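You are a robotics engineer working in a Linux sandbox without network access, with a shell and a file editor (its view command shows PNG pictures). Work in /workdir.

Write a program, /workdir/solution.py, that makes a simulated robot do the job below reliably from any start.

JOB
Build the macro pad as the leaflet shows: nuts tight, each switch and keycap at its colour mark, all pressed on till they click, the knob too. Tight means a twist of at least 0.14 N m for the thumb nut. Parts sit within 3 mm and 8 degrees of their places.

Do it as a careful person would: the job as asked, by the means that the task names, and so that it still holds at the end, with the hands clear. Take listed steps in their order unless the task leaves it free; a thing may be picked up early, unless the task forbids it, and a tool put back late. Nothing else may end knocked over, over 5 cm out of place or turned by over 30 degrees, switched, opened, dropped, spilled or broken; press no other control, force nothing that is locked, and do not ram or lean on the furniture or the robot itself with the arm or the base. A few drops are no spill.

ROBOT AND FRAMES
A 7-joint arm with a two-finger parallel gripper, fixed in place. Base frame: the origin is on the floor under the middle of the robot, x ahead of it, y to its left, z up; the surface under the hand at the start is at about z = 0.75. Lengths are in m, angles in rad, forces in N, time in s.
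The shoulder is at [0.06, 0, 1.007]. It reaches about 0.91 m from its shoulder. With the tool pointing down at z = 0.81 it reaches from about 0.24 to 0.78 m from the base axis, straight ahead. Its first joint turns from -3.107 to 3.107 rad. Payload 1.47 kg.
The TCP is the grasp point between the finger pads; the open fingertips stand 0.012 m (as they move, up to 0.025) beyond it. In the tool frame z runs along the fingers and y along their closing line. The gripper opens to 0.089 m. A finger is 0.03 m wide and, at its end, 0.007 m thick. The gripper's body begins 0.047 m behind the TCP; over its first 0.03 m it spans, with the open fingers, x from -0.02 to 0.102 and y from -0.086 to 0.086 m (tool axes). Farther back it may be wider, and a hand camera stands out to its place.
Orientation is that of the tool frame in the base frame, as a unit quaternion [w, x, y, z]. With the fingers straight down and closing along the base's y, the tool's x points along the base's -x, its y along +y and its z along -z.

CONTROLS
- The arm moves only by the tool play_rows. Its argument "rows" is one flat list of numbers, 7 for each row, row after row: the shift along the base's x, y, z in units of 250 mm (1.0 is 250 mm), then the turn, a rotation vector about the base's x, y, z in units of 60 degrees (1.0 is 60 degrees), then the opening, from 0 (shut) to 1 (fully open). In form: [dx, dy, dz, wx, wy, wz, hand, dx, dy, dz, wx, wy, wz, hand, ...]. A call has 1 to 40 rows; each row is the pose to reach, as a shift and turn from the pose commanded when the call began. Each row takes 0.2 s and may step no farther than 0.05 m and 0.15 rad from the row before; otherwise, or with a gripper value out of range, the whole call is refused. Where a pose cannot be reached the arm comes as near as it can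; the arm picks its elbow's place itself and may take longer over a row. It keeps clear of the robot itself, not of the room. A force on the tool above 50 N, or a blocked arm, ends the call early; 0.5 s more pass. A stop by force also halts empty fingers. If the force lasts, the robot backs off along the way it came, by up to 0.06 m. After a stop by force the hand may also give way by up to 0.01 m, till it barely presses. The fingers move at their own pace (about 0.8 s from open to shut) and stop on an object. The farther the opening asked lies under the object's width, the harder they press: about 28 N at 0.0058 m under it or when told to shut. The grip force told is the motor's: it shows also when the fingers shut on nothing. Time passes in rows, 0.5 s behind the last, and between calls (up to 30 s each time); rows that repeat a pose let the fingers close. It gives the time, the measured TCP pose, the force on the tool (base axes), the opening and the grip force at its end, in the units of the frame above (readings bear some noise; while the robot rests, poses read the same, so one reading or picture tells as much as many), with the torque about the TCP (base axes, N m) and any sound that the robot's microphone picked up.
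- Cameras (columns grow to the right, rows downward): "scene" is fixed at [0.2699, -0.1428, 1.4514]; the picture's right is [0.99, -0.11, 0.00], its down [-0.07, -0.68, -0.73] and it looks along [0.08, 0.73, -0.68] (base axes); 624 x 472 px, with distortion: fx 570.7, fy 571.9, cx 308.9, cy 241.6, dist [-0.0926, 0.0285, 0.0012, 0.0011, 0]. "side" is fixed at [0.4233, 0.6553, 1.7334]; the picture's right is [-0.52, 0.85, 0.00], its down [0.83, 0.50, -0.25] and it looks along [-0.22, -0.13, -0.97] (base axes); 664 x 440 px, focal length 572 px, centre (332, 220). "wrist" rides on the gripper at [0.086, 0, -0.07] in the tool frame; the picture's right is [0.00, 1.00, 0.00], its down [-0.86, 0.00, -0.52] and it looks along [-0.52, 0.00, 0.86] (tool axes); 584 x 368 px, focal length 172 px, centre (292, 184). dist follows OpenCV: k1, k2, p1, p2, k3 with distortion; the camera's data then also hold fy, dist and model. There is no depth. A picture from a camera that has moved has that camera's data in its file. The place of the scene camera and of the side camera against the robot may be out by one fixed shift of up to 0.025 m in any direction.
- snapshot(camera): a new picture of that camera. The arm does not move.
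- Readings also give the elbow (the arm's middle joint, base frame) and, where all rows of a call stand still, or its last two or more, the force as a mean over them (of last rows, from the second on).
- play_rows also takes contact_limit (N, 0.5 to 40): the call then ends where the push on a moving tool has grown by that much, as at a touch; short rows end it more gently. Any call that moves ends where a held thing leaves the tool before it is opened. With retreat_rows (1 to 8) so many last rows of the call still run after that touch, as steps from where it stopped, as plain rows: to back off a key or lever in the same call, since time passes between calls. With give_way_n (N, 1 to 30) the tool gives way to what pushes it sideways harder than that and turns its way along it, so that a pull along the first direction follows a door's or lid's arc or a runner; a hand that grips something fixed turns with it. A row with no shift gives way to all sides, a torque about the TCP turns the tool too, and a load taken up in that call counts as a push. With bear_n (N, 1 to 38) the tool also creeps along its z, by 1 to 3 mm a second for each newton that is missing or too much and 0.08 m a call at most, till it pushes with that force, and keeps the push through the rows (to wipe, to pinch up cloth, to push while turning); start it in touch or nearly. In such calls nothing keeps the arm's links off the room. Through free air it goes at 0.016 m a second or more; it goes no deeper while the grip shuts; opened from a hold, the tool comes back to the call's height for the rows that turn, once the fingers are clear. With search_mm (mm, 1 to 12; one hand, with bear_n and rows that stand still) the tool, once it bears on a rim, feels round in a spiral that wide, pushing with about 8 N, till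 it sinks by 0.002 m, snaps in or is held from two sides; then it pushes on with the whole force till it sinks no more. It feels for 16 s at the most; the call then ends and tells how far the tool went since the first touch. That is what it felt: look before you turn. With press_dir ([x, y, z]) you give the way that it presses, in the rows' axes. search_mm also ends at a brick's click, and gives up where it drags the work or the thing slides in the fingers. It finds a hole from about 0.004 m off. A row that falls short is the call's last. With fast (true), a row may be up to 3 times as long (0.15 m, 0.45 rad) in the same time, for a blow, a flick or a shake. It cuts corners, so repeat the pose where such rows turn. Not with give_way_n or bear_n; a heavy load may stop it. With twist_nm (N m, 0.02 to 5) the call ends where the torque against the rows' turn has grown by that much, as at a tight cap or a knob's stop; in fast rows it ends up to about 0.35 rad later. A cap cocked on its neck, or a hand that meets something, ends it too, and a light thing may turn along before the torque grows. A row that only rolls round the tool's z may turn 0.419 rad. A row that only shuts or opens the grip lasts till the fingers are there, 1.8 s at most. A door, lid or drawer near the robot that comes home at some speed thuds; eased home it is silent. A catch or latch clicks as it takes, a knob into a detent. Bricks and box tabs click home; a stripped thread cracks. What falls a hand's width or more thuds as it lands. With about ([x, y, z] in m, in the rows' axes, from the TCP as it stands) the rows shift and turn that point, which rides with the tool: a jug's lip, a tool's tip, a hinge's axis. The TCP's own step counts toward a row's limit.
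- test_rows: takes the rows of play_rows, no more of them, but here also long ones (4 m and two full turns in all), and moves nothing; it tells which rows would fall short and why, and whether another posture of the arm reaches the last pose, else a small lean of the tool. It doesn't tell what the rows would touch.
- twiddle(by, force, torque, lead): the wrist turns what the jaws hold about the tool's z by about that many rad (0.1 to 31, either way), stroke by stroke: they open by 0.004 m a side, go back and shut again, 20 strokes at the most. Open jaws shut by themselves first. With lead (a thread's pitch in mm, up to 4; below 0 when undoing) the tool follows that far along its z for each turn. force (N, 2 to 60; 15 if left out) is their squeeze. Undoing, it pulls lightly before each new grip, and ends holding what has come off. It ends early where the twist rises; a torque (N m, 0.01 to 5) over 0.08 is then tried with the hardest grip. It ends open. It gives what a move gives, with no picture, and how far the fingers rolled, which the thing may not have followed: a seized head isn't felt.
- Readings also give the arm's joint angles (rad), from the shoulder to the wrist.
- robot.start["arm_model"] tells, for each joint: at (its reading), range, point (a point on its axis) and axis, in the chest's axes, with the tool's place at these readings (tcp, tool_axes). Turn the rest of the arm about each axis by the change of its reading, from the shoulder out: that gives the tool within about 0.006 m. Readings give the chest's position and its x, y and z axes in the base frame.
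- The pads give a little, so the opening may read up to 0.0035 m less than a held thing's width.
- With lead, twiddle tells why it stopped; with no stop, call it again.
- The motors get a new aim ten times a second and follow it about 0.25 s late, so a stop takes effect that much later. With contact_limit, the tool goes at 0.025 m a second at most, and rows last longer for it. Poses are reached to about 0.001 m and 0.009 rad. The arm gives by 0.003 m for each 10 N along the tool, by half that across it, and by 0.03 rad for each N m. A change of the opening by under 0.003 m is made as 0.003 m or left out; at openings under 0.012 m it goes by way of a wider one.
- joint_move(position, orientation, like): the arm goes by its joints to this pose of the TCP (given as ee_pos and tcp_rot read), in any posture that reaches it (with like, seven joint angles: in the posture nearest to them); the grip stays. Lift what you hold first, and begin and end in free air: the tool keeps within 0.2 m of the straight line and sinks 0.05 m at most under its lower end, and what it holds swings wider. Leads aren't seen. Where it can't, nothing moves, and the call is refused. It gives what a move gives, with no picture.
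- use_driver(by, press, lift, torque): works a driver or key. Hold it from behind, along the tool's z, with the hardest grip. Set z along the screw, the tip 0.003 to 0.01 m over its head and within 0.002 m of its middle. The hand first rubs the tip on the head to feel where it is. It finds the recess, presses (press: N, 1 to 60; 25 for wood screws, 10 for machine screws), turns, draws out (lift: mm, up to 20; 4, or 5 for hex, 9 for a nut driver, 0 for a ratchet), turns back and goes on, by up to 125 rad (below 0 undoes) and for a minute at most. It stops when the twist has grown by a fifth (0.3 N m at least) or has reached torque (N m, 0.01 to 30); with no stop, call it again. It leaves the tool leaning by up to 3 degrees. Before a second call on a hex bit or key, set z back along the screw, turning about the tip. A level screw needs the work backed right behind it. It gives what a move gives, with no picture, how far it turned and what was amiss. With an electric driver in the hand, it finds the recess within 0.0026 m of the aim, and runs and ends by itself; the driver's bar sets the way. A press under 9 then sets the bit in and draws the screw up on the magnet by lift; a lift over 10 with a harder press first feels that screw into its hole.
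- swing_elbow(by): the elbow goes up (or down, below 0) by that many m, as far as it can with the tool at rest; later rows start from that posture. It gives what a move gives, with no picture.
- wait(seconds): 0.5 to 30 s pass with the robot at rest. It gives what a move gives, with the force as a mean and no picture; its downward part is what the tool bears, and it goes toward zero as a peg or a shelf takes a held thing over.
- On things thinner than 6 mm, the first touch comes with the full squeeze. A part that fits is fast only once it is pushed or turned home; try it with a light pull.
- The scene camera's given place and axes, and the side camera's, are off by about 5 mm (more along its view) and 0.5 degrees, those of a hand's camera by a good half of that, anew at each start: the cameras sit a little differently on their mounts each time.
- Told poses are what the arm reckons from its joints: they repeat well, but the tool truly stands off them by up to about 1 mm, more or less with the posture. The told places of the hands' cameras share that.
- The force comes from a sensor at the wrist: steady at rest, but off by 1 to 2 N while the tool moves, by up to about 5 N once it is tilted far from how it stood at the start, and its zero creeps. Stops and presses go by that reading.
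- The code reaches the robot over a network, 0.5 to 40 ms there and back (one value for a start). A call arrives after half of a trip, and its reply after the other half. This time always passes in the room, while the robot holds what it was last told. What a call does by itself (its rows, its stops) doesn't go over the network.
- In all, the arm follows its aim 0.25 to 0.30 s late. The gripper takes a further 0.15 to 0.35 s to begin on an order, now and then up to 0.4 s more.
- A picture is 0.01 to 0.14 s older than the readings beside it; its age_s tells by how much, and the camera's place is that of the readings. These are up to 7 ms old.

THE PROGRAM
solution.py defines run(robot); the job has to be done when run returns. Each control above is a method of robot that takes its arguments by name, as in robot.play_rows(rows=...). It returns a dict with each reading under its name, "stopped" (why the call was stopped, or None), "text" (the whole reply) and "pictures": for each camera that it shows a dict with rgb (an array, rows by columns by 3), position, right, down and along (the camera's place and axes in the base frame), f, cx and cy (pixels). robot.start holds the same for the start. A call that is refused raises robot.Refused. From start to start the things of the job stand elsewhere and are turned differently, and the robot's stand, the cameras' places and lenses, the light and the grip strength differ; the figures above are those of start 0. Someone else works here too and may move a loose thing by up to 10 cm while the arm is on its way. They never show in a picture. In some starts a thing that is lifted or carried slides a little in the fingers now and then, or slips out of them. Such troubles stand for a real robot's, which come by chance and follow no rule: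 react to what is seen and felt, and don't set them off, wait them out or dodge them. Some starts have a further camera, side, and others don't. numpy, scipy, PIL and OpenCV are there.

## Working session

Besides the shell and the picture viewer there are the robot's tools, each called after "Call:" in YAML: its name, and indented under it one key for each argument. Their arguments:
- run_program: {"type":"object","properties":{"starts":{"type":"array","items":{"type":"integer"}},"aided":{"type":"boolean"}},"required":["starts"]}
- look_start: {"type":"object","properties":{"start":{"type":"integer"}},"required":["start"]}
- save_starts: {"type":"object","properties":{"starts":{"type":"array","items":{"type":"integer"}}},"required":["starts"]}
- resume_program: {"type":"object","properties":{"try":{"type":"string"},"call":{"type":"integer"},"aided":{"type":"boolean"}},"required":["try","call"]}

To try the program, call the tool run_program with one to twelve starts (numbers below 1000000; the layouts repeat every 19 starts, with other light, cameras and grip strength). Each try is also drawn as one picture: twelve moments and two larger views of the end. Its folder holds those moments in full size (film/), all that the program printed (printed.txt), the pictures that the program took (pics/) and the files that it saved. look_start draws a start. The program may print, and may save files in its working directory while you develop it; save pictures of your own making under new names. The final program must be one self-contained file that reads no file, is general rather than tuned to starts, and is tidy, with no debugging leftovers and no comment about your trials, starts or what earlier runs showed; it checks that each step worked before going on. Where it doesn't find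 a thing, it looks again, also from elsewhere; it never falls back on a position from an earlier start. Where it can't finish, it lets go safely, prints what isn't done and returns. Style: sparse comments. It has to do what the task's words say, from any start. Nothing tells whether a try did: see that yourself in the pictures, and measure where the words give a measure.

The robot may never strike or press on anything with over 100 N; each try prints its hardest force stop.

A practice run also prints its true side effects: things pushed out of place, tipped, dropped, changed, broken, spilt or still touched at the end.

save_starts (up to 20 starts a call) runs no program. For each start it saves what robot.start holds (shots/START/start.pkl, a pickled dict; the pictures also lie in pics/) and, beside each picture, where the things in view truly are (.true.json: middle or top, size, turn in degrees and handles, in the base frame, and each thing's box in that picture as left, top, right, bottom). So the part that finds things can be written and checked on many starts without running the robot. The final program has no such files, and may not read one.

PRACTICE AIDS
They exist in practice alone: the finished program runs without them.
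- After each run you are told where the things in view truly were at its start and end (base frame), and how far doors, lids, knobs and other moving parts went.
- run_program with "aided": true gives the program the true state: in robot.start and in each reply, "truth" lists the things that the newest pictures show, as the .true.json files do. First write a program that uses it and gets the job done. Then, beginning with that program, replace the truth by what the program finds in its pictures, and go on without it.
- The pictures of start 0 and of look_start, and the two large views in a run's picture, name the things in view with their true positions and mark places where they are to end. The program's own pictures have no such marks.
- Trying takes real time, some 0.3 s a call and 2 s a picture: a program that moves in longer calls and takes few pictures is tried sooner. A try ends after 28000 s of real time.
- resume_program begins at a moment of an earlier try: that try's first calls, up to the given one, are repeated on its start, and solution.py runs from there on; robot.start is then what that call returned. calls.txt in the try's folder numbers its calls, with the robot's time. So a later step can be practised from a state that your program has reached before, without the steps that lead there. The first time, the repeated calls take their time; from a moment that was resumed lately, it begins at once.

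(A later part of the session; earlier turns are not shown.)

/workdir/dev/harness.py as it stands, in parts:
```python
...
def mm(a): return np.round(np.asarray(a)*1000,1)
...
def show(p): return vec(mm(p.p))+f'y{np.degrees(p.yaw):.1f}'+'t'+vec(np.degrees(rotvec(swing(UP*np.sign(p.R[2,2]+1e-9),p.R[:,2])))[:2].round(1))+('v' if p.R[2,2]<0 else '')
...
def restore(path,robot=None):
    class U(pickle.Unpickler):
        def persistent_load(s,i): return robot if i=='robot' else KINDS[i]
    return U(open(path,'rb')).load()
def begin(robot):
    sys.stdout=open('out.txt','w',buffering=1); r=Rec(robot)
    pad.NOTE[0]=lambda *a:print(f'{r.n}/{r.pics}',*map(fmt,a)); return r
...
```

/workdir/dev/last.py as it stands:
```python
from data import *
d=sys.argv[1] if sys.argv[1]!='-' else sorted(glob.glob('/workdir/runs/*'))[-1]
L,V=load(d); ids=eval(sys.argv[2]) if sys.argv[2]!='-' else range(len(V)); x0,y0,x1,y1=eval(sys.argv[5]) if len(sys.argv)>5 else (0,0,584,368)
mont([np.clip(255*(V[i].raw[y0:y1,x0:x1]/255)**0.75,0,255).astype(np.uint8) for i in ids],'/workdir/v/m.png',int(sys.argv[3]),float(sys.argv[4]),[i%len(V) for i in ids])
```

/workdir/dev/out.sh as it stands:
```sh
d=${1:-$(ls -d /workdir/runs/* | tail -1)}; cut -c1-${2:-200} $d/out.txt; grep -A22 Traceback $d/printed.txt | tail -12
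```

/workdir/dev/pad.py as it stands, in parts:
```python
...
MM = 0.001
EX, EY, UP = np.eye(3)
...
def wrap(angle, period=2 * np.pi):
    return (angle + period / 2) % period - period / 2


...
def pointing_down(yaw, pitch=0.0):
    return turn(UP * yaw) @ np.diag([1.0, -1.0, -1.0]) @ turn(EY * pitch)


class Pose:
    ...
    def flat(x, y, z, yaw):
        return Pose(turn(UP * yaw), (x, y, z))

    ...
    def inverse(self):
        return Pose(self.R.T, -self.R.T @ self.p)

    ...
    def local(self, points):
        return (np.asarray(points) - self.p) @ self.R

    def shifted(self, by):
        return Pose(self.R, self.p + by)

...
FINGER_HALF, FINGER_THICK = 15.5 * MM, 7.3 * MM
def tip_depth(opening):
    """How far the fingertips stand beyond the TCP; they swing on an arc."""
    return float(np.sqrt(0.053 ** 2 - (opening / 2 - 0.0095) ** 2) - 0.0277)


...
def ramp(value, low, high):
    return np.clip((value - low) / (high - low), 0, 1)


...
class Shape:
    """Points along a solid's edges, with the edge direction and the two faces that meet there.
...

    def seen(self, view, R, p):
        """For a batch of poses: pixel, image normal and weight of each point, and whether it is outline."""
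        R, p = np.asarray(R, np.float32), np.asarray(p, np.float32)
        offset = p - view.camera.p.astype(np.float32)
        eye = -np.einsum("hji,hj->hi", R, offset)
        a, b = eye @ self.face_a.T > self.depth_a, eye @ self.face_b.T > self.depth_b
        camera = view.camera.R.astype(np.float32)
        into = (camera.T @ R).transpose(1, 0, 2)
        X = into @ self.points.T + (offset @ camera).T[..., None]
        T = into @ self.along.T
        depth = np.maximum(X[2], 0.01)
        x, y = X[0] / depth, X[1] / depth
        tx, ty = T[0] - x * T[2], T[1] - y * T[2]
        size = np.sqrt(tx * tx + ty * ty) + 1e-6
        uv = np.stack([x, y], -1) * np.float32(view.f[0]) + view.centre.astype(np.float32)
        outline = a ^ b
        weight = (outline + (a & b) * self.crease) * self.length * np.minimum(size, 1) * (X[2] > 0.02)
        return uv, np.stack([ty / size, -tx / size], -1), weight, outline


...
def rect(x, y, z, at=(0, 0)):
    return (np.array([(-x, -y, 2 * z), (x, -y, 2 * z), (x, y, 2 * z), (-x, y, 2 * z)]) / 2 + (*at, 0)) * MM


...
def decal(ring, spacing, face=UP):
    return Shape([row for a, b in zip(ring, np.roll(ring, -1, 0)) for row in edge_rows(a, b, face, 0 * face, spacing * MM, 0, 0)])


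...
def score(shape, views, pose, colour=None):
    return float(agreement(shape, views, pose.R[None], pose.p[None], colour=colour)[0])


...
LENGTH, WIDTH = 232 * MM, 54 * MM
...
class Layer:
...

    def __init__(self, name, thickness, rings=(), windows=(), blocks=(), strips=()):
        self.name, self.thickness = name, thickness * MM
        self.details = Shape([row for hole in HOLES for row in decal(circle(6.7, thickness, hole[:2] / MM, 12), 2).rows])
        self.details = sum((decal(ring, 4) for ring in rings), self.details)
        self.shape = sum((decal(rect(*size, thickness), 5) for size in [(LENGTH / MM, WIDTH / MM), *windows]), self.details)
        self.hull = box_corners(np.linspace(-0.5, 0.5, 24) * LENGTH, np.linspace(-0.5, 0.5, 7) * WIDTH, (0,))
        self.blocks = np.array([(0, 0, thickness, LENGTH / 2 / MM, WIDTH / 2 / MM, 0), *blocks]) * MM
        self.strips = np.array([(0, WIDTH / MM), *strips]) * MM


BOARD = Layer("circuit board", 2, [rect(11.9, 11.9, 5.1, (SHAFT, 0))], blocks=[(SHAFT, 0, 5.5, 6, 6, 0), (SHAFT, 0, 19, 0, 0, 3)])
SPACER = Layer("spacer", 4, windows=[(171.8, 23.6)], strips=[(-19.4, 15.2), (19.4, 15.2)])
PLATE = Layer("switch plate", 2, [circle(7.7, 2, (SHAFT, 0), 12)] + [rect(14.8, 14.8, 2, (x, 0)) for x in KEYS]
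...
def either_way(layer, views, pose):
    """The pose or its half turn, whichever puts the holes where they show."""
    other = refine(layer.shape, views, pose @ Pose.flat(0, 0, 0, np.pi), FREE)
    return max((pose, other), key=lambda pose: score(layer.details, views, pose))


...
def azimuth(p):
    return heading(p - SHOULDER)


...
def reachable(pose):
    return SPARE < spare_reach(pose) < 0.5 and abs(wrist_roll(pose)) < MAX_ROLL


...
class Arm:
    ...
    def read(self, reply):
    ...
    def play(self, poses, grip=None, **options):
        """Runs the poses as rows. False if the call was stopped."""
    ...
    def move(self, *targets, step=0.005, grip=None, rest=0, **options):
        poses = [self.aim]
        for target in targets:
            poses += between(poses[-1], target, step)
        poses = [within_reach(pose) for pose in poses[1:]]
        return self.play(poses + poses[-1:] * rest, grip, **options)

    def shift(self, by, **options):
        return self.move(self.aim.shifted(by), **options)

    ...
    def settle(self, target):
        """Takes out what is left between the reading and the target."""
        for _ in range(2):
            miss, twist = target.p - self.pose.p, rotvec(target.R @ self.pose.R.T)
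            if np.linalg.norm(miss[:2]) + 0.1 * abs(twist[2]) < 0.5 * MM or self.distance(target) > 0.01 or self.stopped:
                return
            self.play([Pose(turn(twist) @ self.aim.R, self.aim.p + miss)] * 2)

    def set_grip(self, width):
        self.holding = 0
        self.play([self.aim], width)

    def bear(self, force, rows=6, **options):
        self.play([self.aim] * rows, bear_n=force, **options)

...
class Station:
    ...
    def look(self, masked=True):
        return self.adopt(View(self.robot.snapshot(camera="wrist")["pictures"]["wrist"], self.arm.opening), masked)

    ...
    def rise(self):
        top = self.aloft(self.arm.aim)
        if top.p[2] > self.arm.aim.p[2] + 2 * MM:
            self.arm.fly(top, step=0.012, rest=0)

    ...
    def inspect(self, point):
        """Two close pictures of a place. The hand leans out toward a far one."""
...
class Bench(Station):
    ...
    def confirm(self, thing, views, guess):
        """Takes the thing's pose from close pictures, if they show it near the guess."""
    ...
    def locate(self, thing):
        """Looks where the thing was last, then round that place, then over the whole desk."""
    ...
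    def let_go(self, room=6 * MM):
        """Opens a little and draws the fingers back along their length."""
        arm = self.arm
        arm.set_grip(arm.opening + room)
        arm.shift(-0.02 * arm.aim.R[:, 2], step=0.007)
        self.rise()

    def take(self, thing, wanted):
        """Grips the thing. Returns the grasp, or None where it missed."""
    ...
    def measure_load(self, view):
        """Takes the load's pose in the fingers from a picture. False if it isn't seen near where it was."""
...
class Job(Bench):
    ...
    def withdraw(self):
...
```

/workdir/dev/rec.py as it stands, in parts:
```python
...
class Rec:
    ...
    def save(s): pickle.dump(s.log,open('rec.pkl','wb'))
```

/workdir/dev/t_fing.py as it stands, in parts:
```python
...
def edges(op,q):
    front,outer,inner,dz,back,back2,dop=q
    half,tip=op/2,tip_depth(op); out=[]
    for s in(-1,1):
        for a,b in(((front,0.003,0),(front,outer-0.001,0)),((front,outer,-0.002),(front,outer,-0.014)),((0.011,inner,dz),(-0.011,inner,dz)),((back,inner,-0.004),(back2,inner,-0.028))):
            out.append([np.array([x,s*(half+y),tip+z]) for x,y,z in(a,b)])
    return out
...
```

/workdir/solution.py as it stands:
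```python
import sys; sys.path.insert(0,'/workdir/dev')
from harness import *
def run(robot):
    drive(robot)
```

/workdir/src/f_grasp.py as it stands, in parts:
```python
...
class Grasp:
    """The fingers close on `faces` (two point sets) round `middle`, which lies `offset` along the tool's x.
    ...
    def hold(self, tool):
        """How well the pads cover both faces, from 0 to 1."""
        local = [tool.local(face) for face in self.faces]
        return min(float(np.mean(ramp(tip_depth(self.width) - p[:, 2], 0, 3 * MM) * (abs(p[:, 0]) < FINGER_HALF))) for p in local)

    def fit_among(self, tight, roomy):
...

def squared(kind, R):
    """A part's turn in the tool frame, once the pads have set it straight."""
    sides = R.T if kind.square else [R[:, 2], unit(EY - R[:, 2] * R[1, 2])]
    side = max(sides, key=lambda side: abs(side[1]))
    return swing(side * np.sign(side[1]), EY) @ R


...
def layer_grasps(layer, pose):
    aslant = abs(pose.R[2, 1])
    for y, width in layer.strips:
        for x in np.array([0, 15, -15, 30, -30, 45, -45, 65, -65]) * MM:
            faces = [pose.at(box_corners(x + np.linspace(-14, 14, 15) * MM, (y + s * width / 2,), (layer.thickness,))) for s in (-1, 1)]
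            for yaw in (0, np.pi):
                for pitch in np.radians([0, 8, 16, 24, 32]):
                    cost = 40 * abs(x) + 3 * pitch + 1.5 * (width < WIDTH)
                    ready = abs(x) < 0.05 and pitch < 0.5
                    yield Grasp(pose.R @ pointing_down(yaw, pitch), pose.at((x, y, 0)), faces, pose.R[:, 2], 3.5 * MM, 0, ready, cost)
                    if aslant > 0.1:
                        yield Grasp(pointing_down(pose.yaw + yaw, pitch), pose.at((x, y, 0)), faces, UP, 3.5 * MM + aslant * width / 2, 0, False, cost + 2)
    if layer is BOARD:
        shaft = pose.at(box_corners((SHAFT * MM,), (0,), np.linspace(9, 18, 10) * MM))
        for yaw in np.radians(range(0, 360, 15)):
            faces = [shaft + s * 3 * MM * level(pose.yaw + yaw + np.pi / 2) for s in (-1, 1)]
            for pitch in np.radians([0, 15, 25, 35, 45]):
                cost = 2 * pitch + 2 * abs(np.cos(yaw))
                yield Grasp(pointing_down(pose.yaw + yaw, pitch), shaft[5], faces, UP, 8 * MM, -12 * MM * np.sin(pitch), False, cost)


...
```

```bash
cd /workdir && for s in 12 2; do bash dev/out.sh runs/029_start$s 170; done;  bash dev/out.sh runs/029_start18 170 | head -50
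```

```text
0/0 mat 2.13 [364 420 756]y-45.0t[0 0]
27/12 mat [357.1 429 755.7]y-44.9t[0 0] 0.78 [-2 -0.2 0.3]y-0.1t[0.1 0.3]
27/12 circuit board 0.78 [268.9 615.6 763.1]y-44.7t[-0.7 0.4]
27/12 spacer 0.88 [150.4 520.4 763.5]y142.1t[-0.9 0.7]
27/12 switch plate 0.60 [215.5 569.8 763.6]y-44.9t[0.3 -0.2]
27/12 base 0.77 [459.7 446.2 755.7]y-44.9t[0 0]
27/12 missing []
31/14 base [458.3 447.7 755]y-44.8t[0 0] 0.80 0.25
36/16 base [459.9 446 755.5]y-44.9t[0 0] 0.74 0.33
-- circuit board call 36 63s
40/18 confirm circuit board 0.73 [268.8 615.5 762.9]y-44.7t[0.5 -0.7]
40/18 grasp True 0.0m 1.00 54.0m 64.0m [0 0 18.8]y180.0t[-0 -0]v
43/19 hover 0.73 [0.1 -0 0]y-0.1t[-0 -0]
45/19 gripped 53.9m 27.80 [0.2 -0.1 0] -0.2m
50/20 pad 0.60 [-0 0.2 0]y0.0t[0 0]
54/21 in hand 0.76 [0.1 0.2 -0.3]y0.0t[0.4 -0]
58/21 try [0 0 0]mm [-0.3 -0.1 -0.7]y0.2t[0.2 0.1] [-0.8 0.2 0.8] True
63/21 try [0.4 0.2 -0.6]mm [0 0.1 -0.8]y0.1t[-0.5 0] [-0.7 -0.1 -0.6] True
68/21 try [1 -0 -0.8]mm [1.1 0.4 0.1]y0.2t[0.2 0.1] [0 0 0.5] True
70/22 in hand 0.74 [-0.1 0.4 0]y-0.1t[0.1 -0.1]
74/22 try [0.3 -0.6 -0.4]mm [-0.1 0.2 -11.2]y-0.2t[-0.3 0.1] [-0.2 0.2 -0.4] False
81/24 confirm circuit board 0.59 [460 446.4 768.9]y-44.9t[0.6 -0.6]
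81/24 BUILT circuit board
-- spacer call 81 90s
85/26 confirm spacer 0.90 [150.3 520.6 763.6]y142.1t[-0.4 0.4]
85/26 grasp True 0.0m 1.00 54.0m 64.0m [0 0 18.8]y0.0t[-0 0]v
88/27 hover 0.90 [0.2 0.3 -0]y-0.0t[-0 -0]
90/27 gripped 53.9m 27.90 [0.2 0.2 0.1] -0.0m
96/28 pad 0.76 [1 -0.1 0]y0.1t[0 0]
100/29 in hand 0.88 [0.1 -0.3 -0.3]y-0.0t[-0.9 0]
104/29 try [0 0 0]mm [0.9 0.8 0.2]y-0.1t[-0 -0] [-0.3 -1.1 -0.4] True
109/29 try [-0.3 0 -0.6]mm [-0.4 0.6 1.3]y-0.1t[-0 -0] [-0.3 0.3 0.2] True
114/29 try [-0 -0.4 0.6]mm [0.8 0.1 -8]y0.1t[0 -0.1] [1.4 -1.6 -0.6] False
121/31 confirm spacer 0.33 [459.1 447.5 771.5]y-45.1t[-0.5 0.4]
-- spacer call 121 116s
125/33 confirm spacer 0.42 [459.1 447.7 771.5]y-45.1t[-0.5 0.5]
125/33 BUILT spacer
-- switch plate call 125 118s
129/35 confirm switch plate 0.70 [215.5 569.9 763.4]y-44.9t[0.5 -0.1]
129/35 grasp True 0.0m 1.00 54.0m 64.0m [-0 0 18.8]y180.0t[-0 -0]v
132/36 hover 0.67 [0 -0.4 0]y-0.0t[0 -0]
134/36 gripped 53.9m 27.30 [0.1 0.2 0.1] 0.2m
139/37 pad 0.90 [-0.8 0.4 0]y-0.0t[0 0]
142/38 in hand 0.72 [0.2 0.3 -0.6]y0.1t[1 -0.3]
146/38 try [0 0 0]mm [0.2 0.3 -8.8]y-0.2t[0.2 -0.2] [-0.1 0.3 -0.4] False
153/40 confirm switch plate 0.65 [460.3 446 774.9]y-45.0t[0.4 -0.2]
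153/40 BUILT switch plate
-- thumb nut call 153 136s
157/42 confirm thumb nut 0.88 [583.5 300.5 760.8]y0.0t[0 0]
157/42 grasp True 0.0m 0.62 21.5m 31.5m [0 0 22]y90.0t[0 0]v
160/43 hover 0.86 [-0 -0.2 0]y0.0t[0 0]
162/43 gripped 22.0m 27.90 [0 0.5 0.3] -0.1m
167/44 pad 0.59 [0.2 -0.3 0]y-0.1t[0 0]
167/44 in hand 0.84 [-0.3 0.2 -0.3]y0.0t[-0 -0]
171/44 nut on -1.0m [0 0.4 0.4] stopped in row 4: the force on the tool changed by as much as was aske
174/44 pull [-3.3 2.2 -5.9] [-2.7 2.5 -7.9]
179/45 pad 0.23 [5.4 1.9 0]y1.3t[0 0]
201/55 find pad 0.64 [447.5 426 775.3]y-56.6t[-0.2 0.4]
205/56 pad 0.70 [0.3 -1 0]y-0.2t[0 0]
205/56 in hand 0.79 [1.9 -0.1 1.8]y-0.0t[-0 -0]
211/56 nut on -2.9m [0.3 0 1.2] stopped in row 3: the force on the tool changed by as much as was aske
214/56 pull [-4 -3 -0.4] [-0.5 0.3 -7.4]
STUCK row 1 steps farther than a row can; nothing moved
end 219 220s
0/0 mat 2.09 [292 484 756]y-45.0t[0 0]
27/12 mat [285.5 498.8 755]y-44.9t[0 0] 0.74 [0.1 0 -7.3]y0.0t[0.5 0.1]
27/12 circuit board 0.75 [183.2 764.9 759.1]y7.3t[3.4 4.8]
27/12 spacer 0.89 [129 562.6 760.6]y-44.5t[-8.4 8.5]
27/12 switch plate 0.59 [144.1 639.7 762.8]y-44.9t[0.3 -0]
27/12 base 0.82 [388.2 516.1 755]y-44.9t[0 0]
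27/12 missing []
31/14 base [386.9 517.2 754]y-44.9t[0 0] 0.80 0.27
36/16 base [387.8 516.5 754.9]y-44.9t[0 0] 0.77 0.33
-- circuit board call 36 62s
40/18 confirm circuit board 0.80 [183.1 764.6 759.2]y7.2t[4.5 4.8]
40/18 grasp False 8.87 0.72 6.7m 16.7m [70.4 -2.4 35.4]y91.9t[20 -3.9]v
43/19 hover 0.79 [-0.1 -0.1 -0]y-0.0t[0 -0]
45/19 gripped 6.5m 27.50 [0.2 0 0.3] 0.0m
48/20 in hand 0.85 [-2 0.2 3.2]y-1.3t[-3.3 -0.9]
48/20 set down [239.2 647.3 789.8]y45.7t[14.5 -15]v
-- circuit board call 54 75s
58/22 confirm circuit board 0.76 [190.1 700 762]y-44.9t[0.6 -0.5]
58/22 grasp True 0.42 0.88 54.0m 64.0m [2.9 0 20.8]y-180.0t[0 8]v
61/23 hover 0.76 [-0.3 0.2 -0]y-0.0t[0 -0]
63/23 gripped 54.0m 27.60 [-0.1 -0.5 0.2] -0.4m
68/24 pad 0.47 [0.7 0.2 0]y0.1t[0 0]
72/25 in hand 0.66 [0.1 -0.7 -0.4]y0.2t[0.8 0.3]
75/25 try [0 0 0]mm [0.5 0.1 -10.6]y0.1t[-0 -0.3] [-0.1 0 -0.6] False
82/27 confirm circuit board 0.54 [388.7 515.9 768.4]y-44.7t[1 -1.2]
82/27 BUILT circuit board
-- spacer call 82 91s
86/29 confirm spacer 0.91 [129.1 562.4 760.4]y-44.4t[-8.3 8.2]
86/29 grasp True 1.50 1.00 15.2m 25.2m [0 -19.4 21.8]y180.0t[-0 -0]v
89/30 hover 0.92 [-0.4 -0.1 -0]y-0.0t[0 0]
91/30 gripped 14.8m 27.60 [-0.2 -0.2 0] 0.5m
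96/31 pad 0.75 [1.3 2.7 0]y-0.1t[0 0]
99/32 in hand 0.91 [0.3 -0.3 -0.2]y-0.0t[-0.8 -0.2]
103/32 try [0 0 0]mm [0.3 0.2 -8.3]y0.2t[0.1 0] [0.1 0 -0.2] False
110/34 confirm spacer 0.32 [387.9 517 770.8]y-45.0t[-0.1 -0.2]
-- spacer call 110 107s
114/36 confirm spacer 0.33 [388.1 516.9 770.7]y-45.1t[-0.3 0.2]
114/36 search spacer [388.1 516.9 770.7]y-45.1t[-0.3 0.2]
118/38 confirm spacer 0.35 [388.2 516.8 770.6]y-45.1t[-0.5 0.6]
118/38 search spacer None
139/48 search spacer None
161/58 search spacer None
183/68 search spacer None
STUCK the spacer isn't found
end 184 149s
0/0 mat 2.08 [348 556 756]y-45.0t[0 0]
27/12 mat [358 569.2 755.6]y-45.0t[0 0] 0.78 [0.8 2.6 -2.4]y0.1t[0.2 -0.1]
27/12 circuit board 0.76 [213.2 810.8 762.1]y149.2t[2.3 2.6]
27/12 spacer 0.90 [154.8 649.4 763.3]y-45.1t[-0.7 0.9]
27/12 switch plate 0.60 [221.8 702.7 763.7]y-47.6t[0.2 0]
27/12 base 0.51 [465 590.4 755.6]y-44.5t[0 0]
27/12 missing []
31/14 base [463.6 590.7 755.9]y-45.2t[0 0] 0.27 78.1m
36/16 base [464 590.1 755.9]y-45.8t[0 0] 0.26 14.4m
-- circuit board call 36 63s
40/18 confirm circuit board 0.83 [212.6 810.5 762.1]y149.0t[2.6 2.2]
40/18 grasp False 9.57 0.84 6.5m 16.5m [73.2 8.2 34.7]y-86.8t[-43.9 2.5]v
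43/19 hover 0.85 [0.3 0.5 -0]y0.1t[0 -0]
45/19 gripped 6.0m 27.40 [-0.1 -0.2 0.1] -0.5m
48/20 in hand 0.83 [0.8 1.2 -0.4]y-2.9t[-1.7 -0.1]
48/20 set down [162.5 737.8 804]y44.1t[30.5 -31.6]v
-- circuit board call 54 74s
58/22 confirm circuit board 0.80 [219 692.4 764.9]y135.1t[0.6 -1.1]
58/22 grasp True 0.0m 0.45 54.0m 64.0m [0 0 23]y0.0t[0 0]v
61/23 hover 0.78 [-0.3 -0 -0]y-0.0t[0 0]
62/23 touched [-0 0.7 -2]mm 2.4m
64/23 gripped 0.0m 21.90 [-0.9 -1.2 5.5] -1.4m
65/23 missed -1.4m
-- circuit board call 66 85s
71/25 confirm circuit board 0.78 [221.6 696.7 765]y134.6t[0.7 -1.2]
71/25 grasp True 1.20 0.59 54.0m 64.0m [-30 0 22.6]y0.0t[0 0]v
74/26 hover 0.75 [0 0.1 0]y0.1t[-0 -0]
76/26 gripped 0.0m 22.20 [-0.5 0.2 4.6] -0.4m
77/26 missed -0.4m
-- circuit board call 78 94s
83/28 confirm circuit board 0.27 [222.3 702.3 763.4]y-47.6t[1.1 -0.4]
83/28 search circuit board [237.7 712.3 765]y134.5t[-0.1 0.4]
87/30 confirm circuit board 0.76 [237.2 712.3 765.2]y134.6t[0.5 -0.7]
87/30 grasp False 8.87 0.72 6.0m 16.0m [71.9 3.9 35.2]y-90.1t[-24.1 -0.2]v
90/31 hover 0.80 [0.3 -0.2 -0]y0.0t[-0 -0]
92/31 gripped 6.0m 27.00 [0.1 -0.5 0.2] -0.1m
95/32 in hand 0.81 [-0.1 0.3 -0.7]y0.3t[0.4 -1.1]
95/32 set down [164 739.4 799.8]y45.2t[17.7 -18.1]v
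-- circuit board call 101 109s
105/34 confirm circuit board 0.78 [218.1 692.5 765.2]y134.9t[0.7 -1.1]
105/34 grasp True 0.0m 0.57 54.0m 64.0m [0 0 22.6]y-0.0t[0 0]v
108/35 hover 0.77 [-0.3 0.4 0]y-0.1t[0 0]
109/35 touched [0.3 0.9 -2.3]mm 2.4m
111/35 gripped 0.0m 21.80 [-1 -1.5 6] -1.4m
112/35 missed -1.4m
-- circuit board call 113 120s
118/37 confirm circuit board 0.24 [218.6 695.8 765.8]y-46.7t[20.5 -24.2]
118/37 search circuit board [240.6 714.8 765.2]y133.2t[-0.2 0.7]
122/39 confirm circuit board 0.77 [239.9 715.1 765.2]y133.3t[0.5 -0.9]
122/39 grasp False 8.87 0.72 6.0m 16.0m [71.9 3.9 35.2]y-90.1t[-24 -0.2]v
```

```bash
cd /workdir/dev && python3 last.py /workdir/runs/029_start18 "[12,13,14,15,22,25]" 2 1.1
```

```text
(no output)
```

View /workdir/v/m.png

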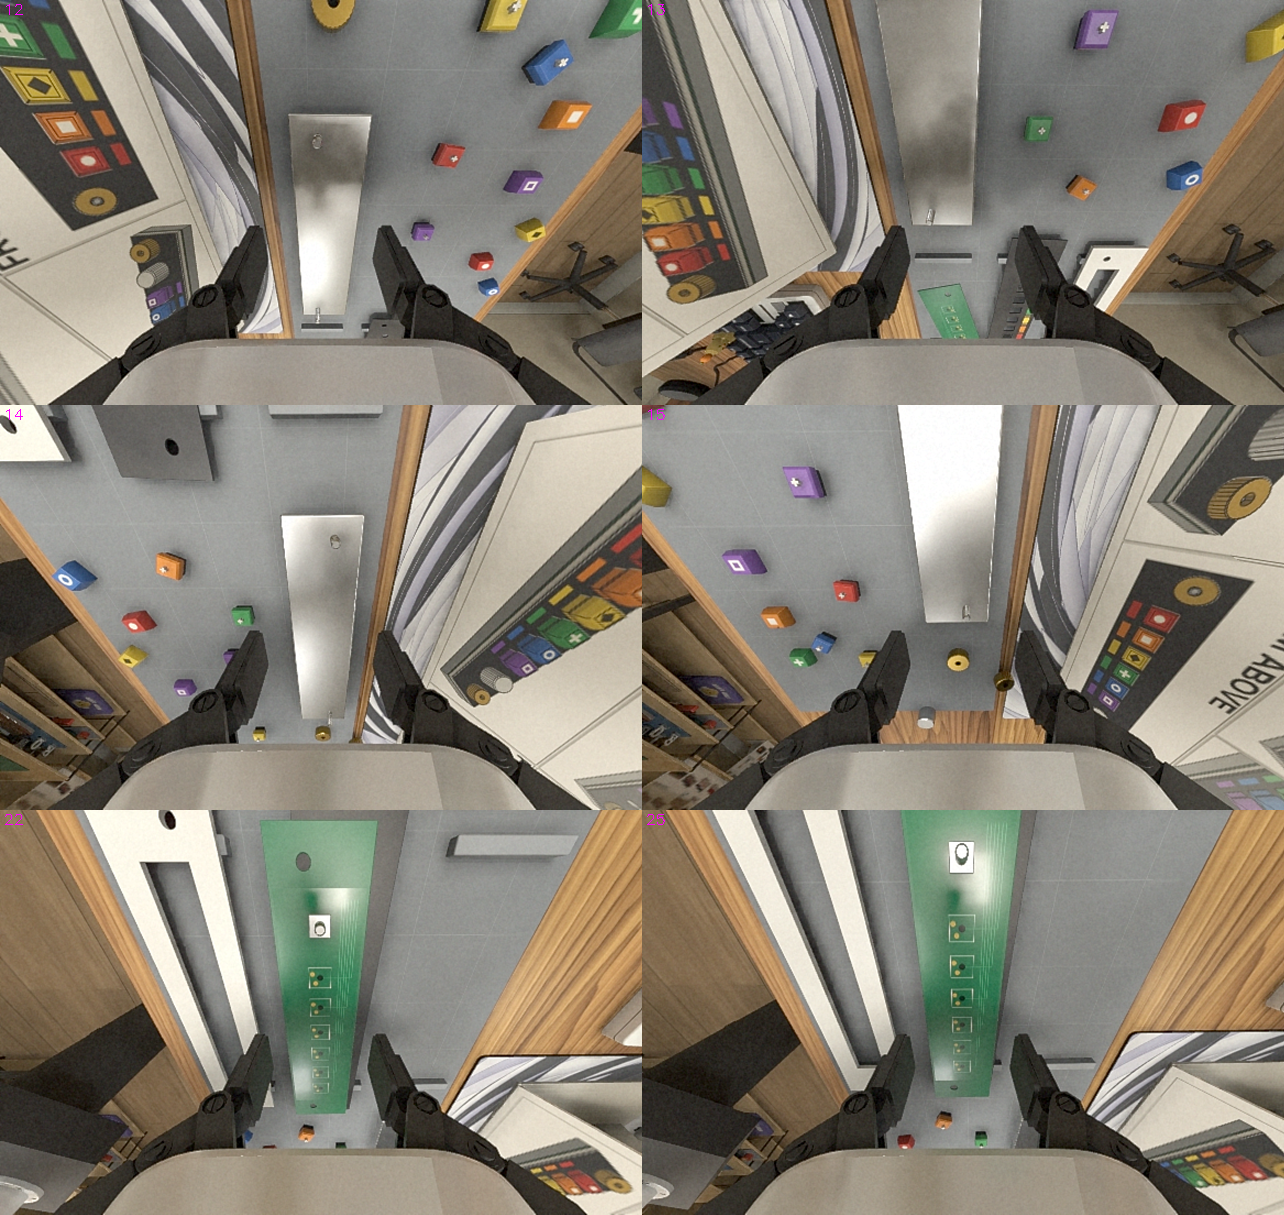

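```bash
cd /workdir && cat > dev/x3.py <<'E'
from harness import *
def go(robot):
    robot=begin(robot)
    job,_=restore('/workdir/runs/029_start12/ck_125.pkl',robot); arm=job.arm
    t=job.things[2]
    def st(s): print(s,show(arm.pose),'F',arm.force,'T',arm.torque,arm.opening,arm.squeeze,arm.stopped[:40])
    job.locate(t); job.take(t,None); job.rise()
    place=job.mat@Pose.flat(-0.2,0,0,np.pi/2)
    tool=place@job.held.inverse()
    if not reachable(tool): place=place@Pose.flat(0,0,0,np.pi); tool=place@job.held.inverse()
    job.go(tool.shifted(0.012*UP)); arm.move(tool.shifted(-0.006*UP),step=0.003,contact_limit=2.5); st('down')
    t.pose=place; job.let_go(9*MM)
    for mode,margin,press,pitch in (('z',10,0.6,0),('z',10,2.0,0),('z',5,1.0,0),('bear',6,4,0),('bear',6,8,0),('bear',6,4,0.3)):
        print('==',mode,margin,press,pitch)
        job.confirm(t,job.inspect(t.pose.p),t.pose)
        pose=Pose.flat(*t.pose.p[:2],job.mat.p[2],t.pose.yaw); op=WIDTH+margin*MM
        R=pointing_down(pose.yaw+(np.pi if abs(wrap(pose.yaw-azimuth(pose.p)))>1.6 else 0),pitch)
        tool=Pose(R,pose.p-R@(-FINGER_HALF*np.sign(pitch),0,tip_depth(op)))
        job.go(tool.shifted(0.012*UP),grip=op); arm.settle(tool.shifted(0.012*UP))
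        arm.move(tool.shifted(0.003*UP),tool.shifted(-0.004*UP),step=0.003,rest=1,contact_limit=3); st('touch'); print('dz',mm(arm.pose.p-tool.p))
        if mode=='z':
            arm.shift(UP*(tip_depth(WIDTH)-tip_depth(op)-press*MM)); st('set'); arm.set_grip(0)
        else:
            arm.bear(press,5); st('bear'); arm.play([arm.aim]*6,0,bear_n=press)
        st('shut')
        if arm.opening>0.04:
            z=arm.aim; arm.shift(0.015*UP,rest=2); st('lifted')
            job.load=t; job.held=z.inverse()@pose; job.measure_load(job.look())
            arm.move(z.shifted(-0.002*UP),step=0.003,contact_limit=2.5)
        else: arm.shift(0.01*UP)
        job.let_go(9*MM)
    job.withdraw(); robot.save()
E
printf "import sys; sys.path.insert(0,'/workdir/dev')\nfrom x3 import go\ndef run(robot):\n    go(robot)\n" > solution.py
```

```text
(no output)
```

Call:
resume_program:
  try: "029_start12"
  call: 125

```text
start 12: the program ran to its end; ended at 337 s after 104 calls; force stops 0; side effects: none; picture: runs/030_start12/film.png
truly, at the start (base frame, m): circuit board middle [0.269, 0.615, 0.773], turned -45.0 degrees; spacer frame middle [0.15, 0.52, 0.766], turned 142.0 degrees; switch plate middle [0.215, 0.569, 0.765], turned -45.0 degrees; thumb nut middle [0.583, 0.299, 0.761], turned 148.0 degrees; thumb nut middle [0.677, 0.298, 0.76], turned 150.0 degrees; red key switch middle [0.428, 0.32, 0.764], turned -132.0 degrees; orange key switch middle [0.336, 0.442, 0.764], turned -45.0 degrees; yellow key switch middle [0.513, 0.265, 0.764], turned -45.0 degrees; green key switch middle [0.373, 0.456, 0.764], turned 52.0 degrees; blue key switch middle [0.501, 0.298, 0.764], turned 65.0 degrees; purple key switch middle [0.372,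 0.375, 0.764], turned 125.0 degrees; red keycap middle [0.322, 0.357, 0.761], turned -45.0 degrees; orange keycap middle [0.438, 0.241, 0.761], turned 100.0 degrees; yellow keycap middle [0.302, 0.302, 0.761], turned 3.0 degrees; green keycap middle [0.481, 0.218, 0.761], turned -139.0 degrees; blue keycap middle [0.243, 0.396, 0.761], turned 168.0 degrees
truly, at the end (base frame, m): circuit board middle [0.46, 0.445, 0.779], turned -45.0 degrees; spacer frame middle [0.459, 0.446, 0.774], turned -45.0 degrees; switch plate middle [0.213, 0.572, 0.757], turned 46.0 degrees; thumb nut middle [0.583, 0.299, 0.761], turned 148.0 degrees; thumb nut middle [0.676, 0.298, 0.76], turned 148.0 degrees; red key switch middle [0.428, 0.32, 0.764], turned -132.0 degrees; orange key switch middle [0.336, 0.442, 0.764], turned -45.0 degrees; yellow key switch middle [0.513, 0.265, 0.764], turned -45.0 degrees; green key switch middle [0.373, 0.456, 0.764], turned 52.0 degrees; blue key switch middle [0.501, 0.298, 0.764], turned 65.0 degrees; purple key switch middle [0.372, 0.375, 0.764], turned 125.0 degrees; red keycap middle [0.322, 0.357, 0.761], turned -45.0 degrees; orange keycap middle [0.438, 0.242, 0.761], turned 100.0 degrees; yellow keycap middle [0.302, 0.302, 0.761], turned 3.0 degrees; green keycap middle [0.481, 0.218, 0.761], turned -139.0 degrees; blue keycap middle [0.243, 0.396, 0.761], turned 168.0 degrees
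```

```bash
cd /workdir && bash dev/out.sh
```

```text
4/2 confirm switch plate 0.71 [215.5 569.7 763.5]y-44.9t[0.2 0.3]
4/2 grasp True 0.0m 1.00 54.0m 64.0m [0 0 18.8]y180.0t[-0 -0]v
7/3 hover 0.67 [-0.2 -0.1 -0]y0.0t[-0 -0]
9/3 gripped 53.9m 28.60 [-0.1 0 0.2] -0.0m
down [215.6 570.8 778.5]y-134.8t[0.1 0]v F [ 0.  -0.1  0.4] T [0.   0.02 0.02] 0.0539 27.5 stopped in row 6: the force on the tool 
== z 10 0.6 0
20/5 confirm switch plate 0.73 [215.5 570.4 755.4]y45.6t[-0.2 -0.3]
touch [215.2 571 776.5]y45.8t[0 -0.1]v F [-0.2 -0.2  0.7] T [-0.01  0.02  0.02] 0.064 0.3 stopped in row 7: the force on the tool 
dz [-0.3  0.6  0.5]
set [215.2 570.4 777.9]y45.6t[0 -0.1]v F [-0.1  0.2 -0.1] T [-0.03 -0.01  0.  ] 0.064 0.0 
shut [217.1 570.2 782.5]y45.7t[0.2 0.1]v F [ 1.  -1.9  8.1] T [-0.1  -0.01  0.  ] 0.0 21.9 
  #28 play_rows [0.2153, 0.5704, 0.7875] F [0.0, 0.3, -0.1] o 0.0 stopped in row 3: the held thing left the tool; the commanded pose is now the measured one
== z 10 2.0 0
35/7 confirm switch plate 0.74 [215.3 570.9 755.5]y45.7t[-0.2 -0.3]
touch [214.4 570.8 776.4]y45.5t[0 -0.1]v F [0.  0.2 0.2] T [-0.03 -0.01  0.  ] 0.0645 0.0 stopped in row 7: the force on the tool 
dz [-0.9 -0.1  0.4]
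set [215.5 570.9 776.4]y45.5t[0 -0.1]v F [-0.3  0.1  0.2] T [-0.02 -0.01  0.01] 0.0645 0.1 
shut [217.1 572.8 782.2]y45.6t[0.4 -0.1]v F [ 0.3 -1.7  9.3] T [-0.07 -0.06  0.01] 0.0 21.8 
  #43 play_rows [0.2153, 0.5699, 0.786] F [0.0, 0.3, 0.0] o 0.0 stopped in row 3: the held thing left the tool; the commanded pose is now the measured one
== z 5 1.0 0
50/9 confirm switch plate 0.73 [214.5 571.5 755.1]y46.0t[-0.2 -0.4]
touch [214.8 572.2 777.4]y45.9t[-0 0.1]v F [-0.3  0.1  1.1] T [-0.03 -0.05  0.  ] 0.0587 0.1 stopped in row 8: the force on the tool 
dz [0.3 0.7 0.3]
set [214.8 572.2 777.4]y45.9t[-0 0.1]v F [-0.2  0.2  1. ] T [-0.05 -0.05  0.  ] 0.0587 0.5 
  #55 play_rows [0.2148, 0.5734, 0.7825] F [0.1, 0.4, 2.2] o 0.0 stopped in row 1: the held thing left the tool; the commanded pose is now the measured one
shut [214.8 573.4 782.5]y45.8t[-0.2 -0.2]v F [0.1 0.4 2.2] T [-0.01  0.    0.  ] 0.0 21.9 stopped in row 1: the held thing left th
  #56 play_rows [0.2144, 0.5738, 0.7906] F [-0.1, 0.1, 0.1] o 0.0 stopped in row 3: the held thing left the tool; the commanded pose is now the measured one
== bear 6 4 0
63/11 confirm switch plate 0.74 [213.9 571.8 755.5]y46.0t[-0.4 -0.5]
touch [213.8 571.9 777.2]y46.1t[0.1 0]v F [-0.2  0.2  0.5] T [ 0.01 -0.01  0.02] 0.0601 0.1 stopped in row 7: the force on the tool 
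dz [-0.1  0.1  0.3]
bear [213.7 572.1 776.8]y46.1t[0 0]v F [-0.9 -1.9  4.6] T [-0.07  0.    0.  ] 0.0601 1.1 
  #69 play_rows [0.2155, 0.572, 0.7827] F [-0.2, 0.3, 0.0] o 0.0 stopped in row 1: the held thing left the tool; the commanded pose is now the measured one
shut [215.5 572 782.7]y45.8t[0.2 -0.1]v F [-0.2  0.3  0. ] T [-0.03 -0.01  0.  ] 0.0 22.6 stopped in row 1: the held thing left th
== bear 6 8 0
77/13 confirm switch plate 0.73 [213.5 572.3 755.4]y46.2t[-0.6 -0.6]
touch [213.4 572.6 777.2]y46.3t[0.2 -0.2]v F [-0.2  0.4  0.4] T [ 0.    0.02 -0.01] 0.0601 0.6 stopped in row 7: the force on the tool 
dz [-0.1  0.3  0.3]
bear [213.2 573 776.7]y46.3t[0.2 -0.2]v F [-1.4 -2.2  8.1] T [-0.16  0.06 -0.02] 0.0605 2.1 
shut [214.3 573.5 782.5]y46.2t[0.3 -0.2]v F [ 0.5 -0.6  8.3] T [-0.13  0.06  0.01] 0.0 21.5 
  #83 play_rows [0.2134, 0.5724, 0.7866] F [-0.1, 0.1, -0.1] o 0.0 stopped in row 3: the held thing left the tool; the commanded pose is now the measured one
== bear 6 4 0.3
90/15 confirm switch plate 0.73 [213 572.8 755.4]y46.2t[-0.2 -0.4]
touch [218.1 578.9 780.7]y46.1t[12.5 -11.9]v F [ 0.  -0.4  0.9] T [0.04 0.07 0.03] 0.0601 0.2 stopped in row 7: the force on the tool 
dz [-0.8 -0.1  0.2]
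bear [218.1 579.3 780.3]y46.2t[12.5 -11.8]v F [-1.3 -2.3  4.1] T [-0.03  0.11  0.04] 0.0605 0.7 
shut [218.7 580 781.6]y46.1t[12.7 -12.1]v F [ 0.6 -0.7  3.9] T [0.01 0.04 0.02] 0.0539 26.1 
lifted [218.7 579.1 794]y46.1t[12.5 -12.1]v F [ 0.1 -0.1 -0.6] T [0.05 0.03 0.01] 0.0539 25.4 
99/16 in hand 0.71 [0.4 -1 1.3]y-0.1t[-0.1 0]
```

```bash
cd /workdir && python3 - <<'E'
s=open('dev/x3.py').read()
a=s.index("    t=job.things[2]"); b=s.index("    job.withdraw()")
s=s[:a]+'''    t=job.things[2]; arm.read(robot.start); arm.aim=arm.pose; t.pose=job.mat@Pose.flat(-0.2,0,0,np.pi/2)
    def st(s): print(s,'z',mm(arm.pose.p[2]),'F',arm.force,arm.opening,arm.squeeze,arm.stopped[:50],end=' | ')
    pad.NOTE[0]=lambda *a:print(*map(fmt,a)) if a[0]=='in hand' else None
    for mode,press,pitch in (('slow',3,0),('slow',3,0.08),('bear',4,0.15),('bear',4,0.3),('bear',4,0.5),('slow',3,0.15),('slow',3,0.3),('slow',3,0.5),('z',1,0.3),('z',1,0.5),('bear',4,-0.3),('bear',8,0.3)):
        print('\\n==',mode,press,pitch,end=' ')
        job.confirm(t,job.inspect(t.pose.p),t.pose)
        pose=Pose.flat(*t.pose.p[:2],job.mat.p[2],t.pose.yaw); op=WIDTH+6*MM
        R=pointing_down(pose.yaw+(np.pi if abs(wrap(pose.yaw-azimuth(pose.p)))>1.6 else 0),pitch)
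        tool=Pose(R,pose.p-R@(-FINGER_HALF*np.sign(pitch),0,tip_depth(op)))
        job.go(tool.shifted(0.012*UP),grip=op); arm.settle(tool.shifted(0.012*UP))
        arm.move(tool.shifted(0.003*UP),tool.shifted(-0.004*UP),step=0.003,rest=1,contact_limit=3); st('touch')
        if mode=='z':
            arm.set_grip(0)
        elif mode=='slow':
            for w in (3,0,-3): arm.set_grip(WIDTH+w*MM); st(w)
        else:
            arm.bear(press,5); arm.play([arm.aim]*6,0,bear_n=press)
        st('shut')
        if arm.opening>0.0525:
            z=arm.aim; arm.shift(0.015*UP,rest=2); st('lifted')
            job.load=t; job.held=z.inverse()@pose; job.measure_load(job.look())
            arm.move(z.shifted(-0.002*UP),step=0.003,contact_limit=2.5)
        else: arm.shift(0.01*UP)
        job.let_go(9*MM)
'''+s[b:]
open('dev/x4.py','w').write(s)
E
printf "import sys; sys.path.insert(0,'/workdir/dev')\nfrom x4 import go\ndef run(robot):\n    go(robot)\n" > solution.py; sed -n 138,143p runs/030_start12/calls.txt
```

```text
138 197.9 s play_rows
139 199.2 s play_rows
140 200.4 s play_rows
141 201.6 s play_rows
142 205.1 s play_rows
143 205.1 s snapshot
```

Call:
resume_program:
  try: "030_start12"
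  call: 141

```text
start 12: the program ran to its end; ended at 502 s after 194 calls; force stops 0; side effects: none; picture: runs/031_start12/film.png
truly, at the start (base frame, m): circuit board middle [0.269, 0.615, 0.773], turned -45.0 degrees; spacer frame middle [0.15, 0.52, 0.766], turned 142.0 degrees; switch plate middle [0.215, 0.569, 0.765], turned -45.0 degrees; thumb nut middle [0.583, 0.299, 0.761], turned 148.0 degrees; thumb nut middle [0.677, 0.298, 0.76], turned 150.0 degrees; red key switch middle [0.428, 0.32, 0.764], turned -132.0 degrees; orange key switch middle [0.336, 0.442, 0.764], turned -45.0 degrees; yellow key switch middle [0.513, 0.265, 0.764], turned -45.0 degrees; green key switch middle [0.373, 0.456, 0.764], turned 52.0 degrees; blue key switch middle [0.501, 0.298, 0.764], turned 65.0 degrees; purple key switch middle [0.372, 0.375, 0.764], turned 125.0 degrees; red keycap middle [0.322, 0.357, 0.761], turned -45.0 degrees; orange keycap middle [0.438, 0.241, 0.761], turned 100.0 degrees; yellow keycap middle [0.302, 0.302, 0.761], turned 3.0 degrees; green keycap middle [0.481, 0.218, 0.761], turned -139.0 degrees; blue keycap middle [0.243, 0.396, 0.761], turned 168.0 degrees
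truly, at the end (base frame, m): circuit board middle [0.46, 0.445, 0.779], turned -45.0 degrees; spacer frame middle [0.459, 0.446, 0.774], turned -45.0 degrees; switch plate middle [0.214, 0.573, 0.757], turned 46.0 degrees; thumb nut middle [0.583, 0.299, 0.761], turned 148.0 degrees; thumb nut middle [0.675, 0.298, 0.761], turned 147.0 degrees; red key switch middle [0.429, 0.32, 0.764], turned -132.0 degrees; orange key switch middle [0.336, 0.442, 0.764], turned -45.0 degrees; yellow key switch middle [0.513, 0.266, 0.764], turned -45.0 degrees; green key switch middle [0.373, 0.456, 0.764], turned 52.0 degrees; blue key switch middle [0.501, 0.298, 0.764], turned 65.0 degrees; purple key switch middle [0.372, 0.375, 0.764], turned 125.0 degrees; red keycap middle [0.322, 0.358, 0.761], turned -45.0 degrees; orange keycap middle [0.438, 0.242, 0.761], turned 100.0 degrees; yellow keycap middle [0.302, 0.302, 0.761], turned 3.0 degrees; green keycap middle [0.481, 0.218, 0.761], turned -139.0 degrees; blue keycap middle [0.244, 0.397, 0.761], turned 168.0 degrees
```

```bash
cd /workdir && bash dev/out.sh "" 420
```

```text
== slow 3 0 touch z 777.3 F [-0.2  0.   0.8] 0.0601 0.1 stopped in row 8: the force on the tool changed by | 3 z 777.8 F [ 0.5 -0.1  1.2] 0.0568 0.0  | 0 z 777.9 F [ 0.  -0.5  2.5] 0.0543 1.1  | -3 z 780.1 F [0.  0.8 4.5] 0.0517 0.7  | shut z 780.1 F [0.  0.8 4.5] 0.0517 0.7  | 
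== slow 3 0.08 touch z 778.3 F [-0.2 -0.1  1.2] 0.0605 0.3 stopped in row 8: the force on the tool changed by | 3 z 778.8 F [-1.   0.7  1.3] 0.0572 0.2  | 0 z 779.0 F [-0.6 -0.3  2.5] 0.0548 0.9  | -3 z 781.3 F [-0.6 -1.4  6.1] 0.0513 1.5  | shut z 781.3 F [-0.6 -1.4  6.1] 0.0513 1.5  | 
== bear 4 0.15 touch z 779.2 F [-0.4  0.1  1.1] 0.0601 0.2 stopped in row 7: the force on the tool changed by | shut z 780.3 F [-0.4 -1.4  4.1] 0.0539 26.6  | lifted z 793.6 F [ 0.   0.1 -0.6] 0.0539 26.3  | in hand 0.67 [0.8 -0.5 0.6]y0.0t[-0.2 -0.1]

== bear 4 0.3 touch z 780.8 F [-0.2 -0.4  0.7] 0.0596 0.1 stopped in row 7: the force on the tool changed by | shut z 781.7 F [ 0.7 -0.9  3.9] 0.0539 26.3  | lifted z 795.3 F [ 0.  -0.1 -0.6] 0.0539 26.0  | in hand 0.72 [-0.3 0.7 0.6]y0.2t[-0 0.1]

== bear 4 0.5 touch z 781.5 F [ 0.  -0.5  0.7] 0.0596 0.2 stopped in row 7: the force on the tool changed by | shut z 782.5 F [ 0.8 -0.8  3.5] 0.0539 26.0  | lifted z 795.1 F [ 0.2 -0.2 -0.5] 0.0539 26.3  | in hand 0.75 [-0 0.1 1]y0.1t[0 0.1]

== slow 3 0.15 touch z 779.1 F [-0.1 -0.1  0.8] 0.0596 0.1 stopped in row 7: the force on the tool changed by | 3 z 779.6 F [ 0.1 -0.3  1.2] 0.0568 0.5  | 0 z 780.0 F [ 0.  -0.5  2.7] 0.0543 1.0  | -3 z 780.1 F [ 0.  -0.4  3. ] 0.0539 5.5  | shut z 780.1 F [ 0.  -0.4  3. ] 0.0539 5.5  | lifted z 794.0 F [ 0.   0.  -0.4] 0.0539 15.2  | in hand 0.68 [-0.1 -0.1 1.6]y-0.1t[-0.1 0.2]

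== slow 3 0.3 touch z 780.4 F [-0.1 -0.1  0.4] 0.0605 0.0 stopped in row 7: the force on the tool changed by | 3 z 780.9 F [ 0.4 -0.8  1.4] 0.0572 0.3  | 0 z 781.4 F [ 0.3 -0.3  1.6] 0.0543 0.2  | -3 z 781.5 F [ 0.  -0.9  3. ] 0.0539 5.9  | shut z 781.5 F [ 0.  -0.9  3. ] 0.0539 5.9  | lifted z 795.8 F [ 0.3 -0.4 -0.6] 0.0539 15.2  | in hand 0.71 [-0.3 0.2 2]y-0.0t[0.3 0.1]

== slow 3 0.5 touch z 781.8 F [ 0.3 -0.7  1. ] 0.0601 0.2 stopped in row 7: the force on the tool changed by | 3 z 782.0 F [0.6 0.3 1.4] 0.0572 0.4  | 0 z 782.2 F [ 0.  -1.1  3.4] 0.0548 1.2  | -3 z 782.4 F [ 0.2 -0.9  3.3] 0.0539 8.1  | shut z 782.4 F [ 0.2 -0.9  3.3] 0.0539 8.1  | lifted z 796.3 F [ 0.3 -0.4 -0.3] 0.0539 15.4  | in hand 0.76 [-1 0.2 1.5]y0.1t[-0 -0.3]

== z 1 0.3 touch z 780.2 F [-0.1 -0.8  1.2] 0.0601 0.2 stopped in row 7: the force on the tool changed by | shut z 781.6 F [ 0.  -0.8  2.7] 0.0539 26.4  | lifted z 795.4 F [ 0.2 -0.2 -0.4] 0.0539 26.6  | in hand 0.73 [-1.4 0 1.7]y0.1t[-0 -0.1]

== z 1 0.5 touch z 781.5 F [ 0.3 -0.5  1.5] 0.0596 0.8 stopped in row 7: the force on the tool changed by | shut z 782.7 F [-1.5 -2.   3.4] 0.0539 27.8  | lifted z 796.3 F [ 0.3 -0.5 -0.5] 0.0539 27.7  | in hand 0.76 [-0.6 -0.2 1.6]y-0.2t[-0 0]

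== bear 4 -0.3 touch z 780.3 F [-0.4  0.1  0.9] 0.0596 0.2 stopped in row 8: the force on the tool changed by | shut z 781.5 F [ 0.3 -0.1  3.8] 0.0539 25.9  | lifted z 794.0 F [-0.2  0.3 -0.6] 0.0539 25.7  | in hand 0.65 [0.7 -0.7 0.7]y0.1t[-0.5 0.2]

== bear 8 0.3 touch z 780.4 F [-0.1 -0.5  0.8] 0.0596 0.2 stopped in row 7: the force on the tool changed by | shut z 781.4 F [-1.3 -1.8  7. ] 0.0539 26.4  | lifted z 791.9 F [ 0.  -0.3 -0.6] 0.0539 26.6  | in hand 0.71 [0.2 -0.6 0.9]y-0.2t[-0 0]
```

```bash
cd /workdir && python3 - <<'E'
def sub(p,*pairs):
    s=open(p).read()
    for a,b in pairs:
        assert a in s,(p,a)
        s=s.replace(a,b)
    open(p,'w').write(s)
open('/workdir/dev/sub.py','w').write('''def sub(p,*pairs):
    p='/workdir/src/'+p+'.py'; s=open(p).read()
    for a,b in pairs:
        assert s.count(a)==1,(p,a,s.count(a))
        s=s.replace(a,b)
    open(p,'w').write(s)
''')
import sys; sys.path.insert(0,'dev')
from sub import sub
sub('e_parts',('''rings=(), windows=(), blocks''','''rings=(), blocks'''),
('''        self.shape = sum((decal(rect(*size, thickness), 5) for size in [(LENGTH / MM, WIDTH / MM), *windows]), self.details)
''','''        self.shape = self.details + decal(rect(LENGTH / MM, WIDTH / MM, thickness), 5)
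'''),('''windows=[(171.8, 23.6)], ''','''[rect(171.8, 23.6, 4)], '''),
('''    return max((pose, other), key=lambda pose: score(layer.details, views, pose))''','''    return max((pose, other), key=lambda pose: score(layer.details, views, pose))'''))
sub('c_fit',('''    def seen(self, view, R, p):''','''    def crosswise(self):
        return Shape([row for row in self.rows if abs(row[1][0]) < 0.7])

    def seen(self, view, R, p):'''))
sub('f_grasp',('''        local = [tool.local(face) for face in self.faces]
        return min(float(np.mean(ramp(tip_depth(self.width) - p[:, 2], 0, 3 * MM) * (abs(p[:, 0]) < FINGER_HALF))) for p in local)
''','''        return min(self.cover((tip_depth(self.width) - p[:, 2]) * (abs(p[:, 0]) < FINGER_HALF)) for p in map(tool.local, self.faces))

    def cover(self, depths):
        return float(ramp(depths, 0, 3 * MM).mean())
'''),
('''def squared(''','''class EdgeGrasp(Grasp):
    """The faces are a layer's top edges. Level fingertips ride over a thin edge; their corners catch it."""

    def cover(self, depths):
        cornered = abs(depths[-2] - depths[1]) > 5 * MM and depths.max() > 0.8 * MM
        return max(float(ramp(depths, 2.5 * MM, 5 * MM).mean()), 0.35 * cornered)


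def squared('''),
('''x + np.linspace(-14, 14, 15) * MM''','''x + np.linspace(-17, 17, 35) * MM'''),
('''                    ready = abs(x) < 0.05 and pitch < 0.5
                    yield Grasp(pose.R @ pointing_down(yaw, pitch), pose.at((x, y, 0)), faces, pose.R[:, 2], 3.5 * MM, 0, ready, cost)
                    if aslant > 0.1:
                        yield Grasp(pointing_down(pose.yaw + yaw, pitch), pose.at((x, y, 0)), faces, UP, 3.5 * MM + aslant * width / 2, 0, False, cost + 2)
''','''                    middle = pose.at((x, y, 0))
                    yield EdgeGrasp(pose.R @ pointing_down(yaw, pitch), middle, faces, pose.R[:, 2], 3.5 * MM, 0, abs(x) < 0.05, cost)
                    if aslant > 0.1:
                        yield EdgeGrasp(pointing_down(pose.yaw + yaw, pitch), middle, faces, UP, 3.5 * MM + aslant * width / 2, 0, False, cost + 2)
'''))
E
grep -n "np.radians(\[0, 8" src/f_grasp.py
```

```text
101:                for pitch in np.radians([0, 8, 16, 24, 32]):
```

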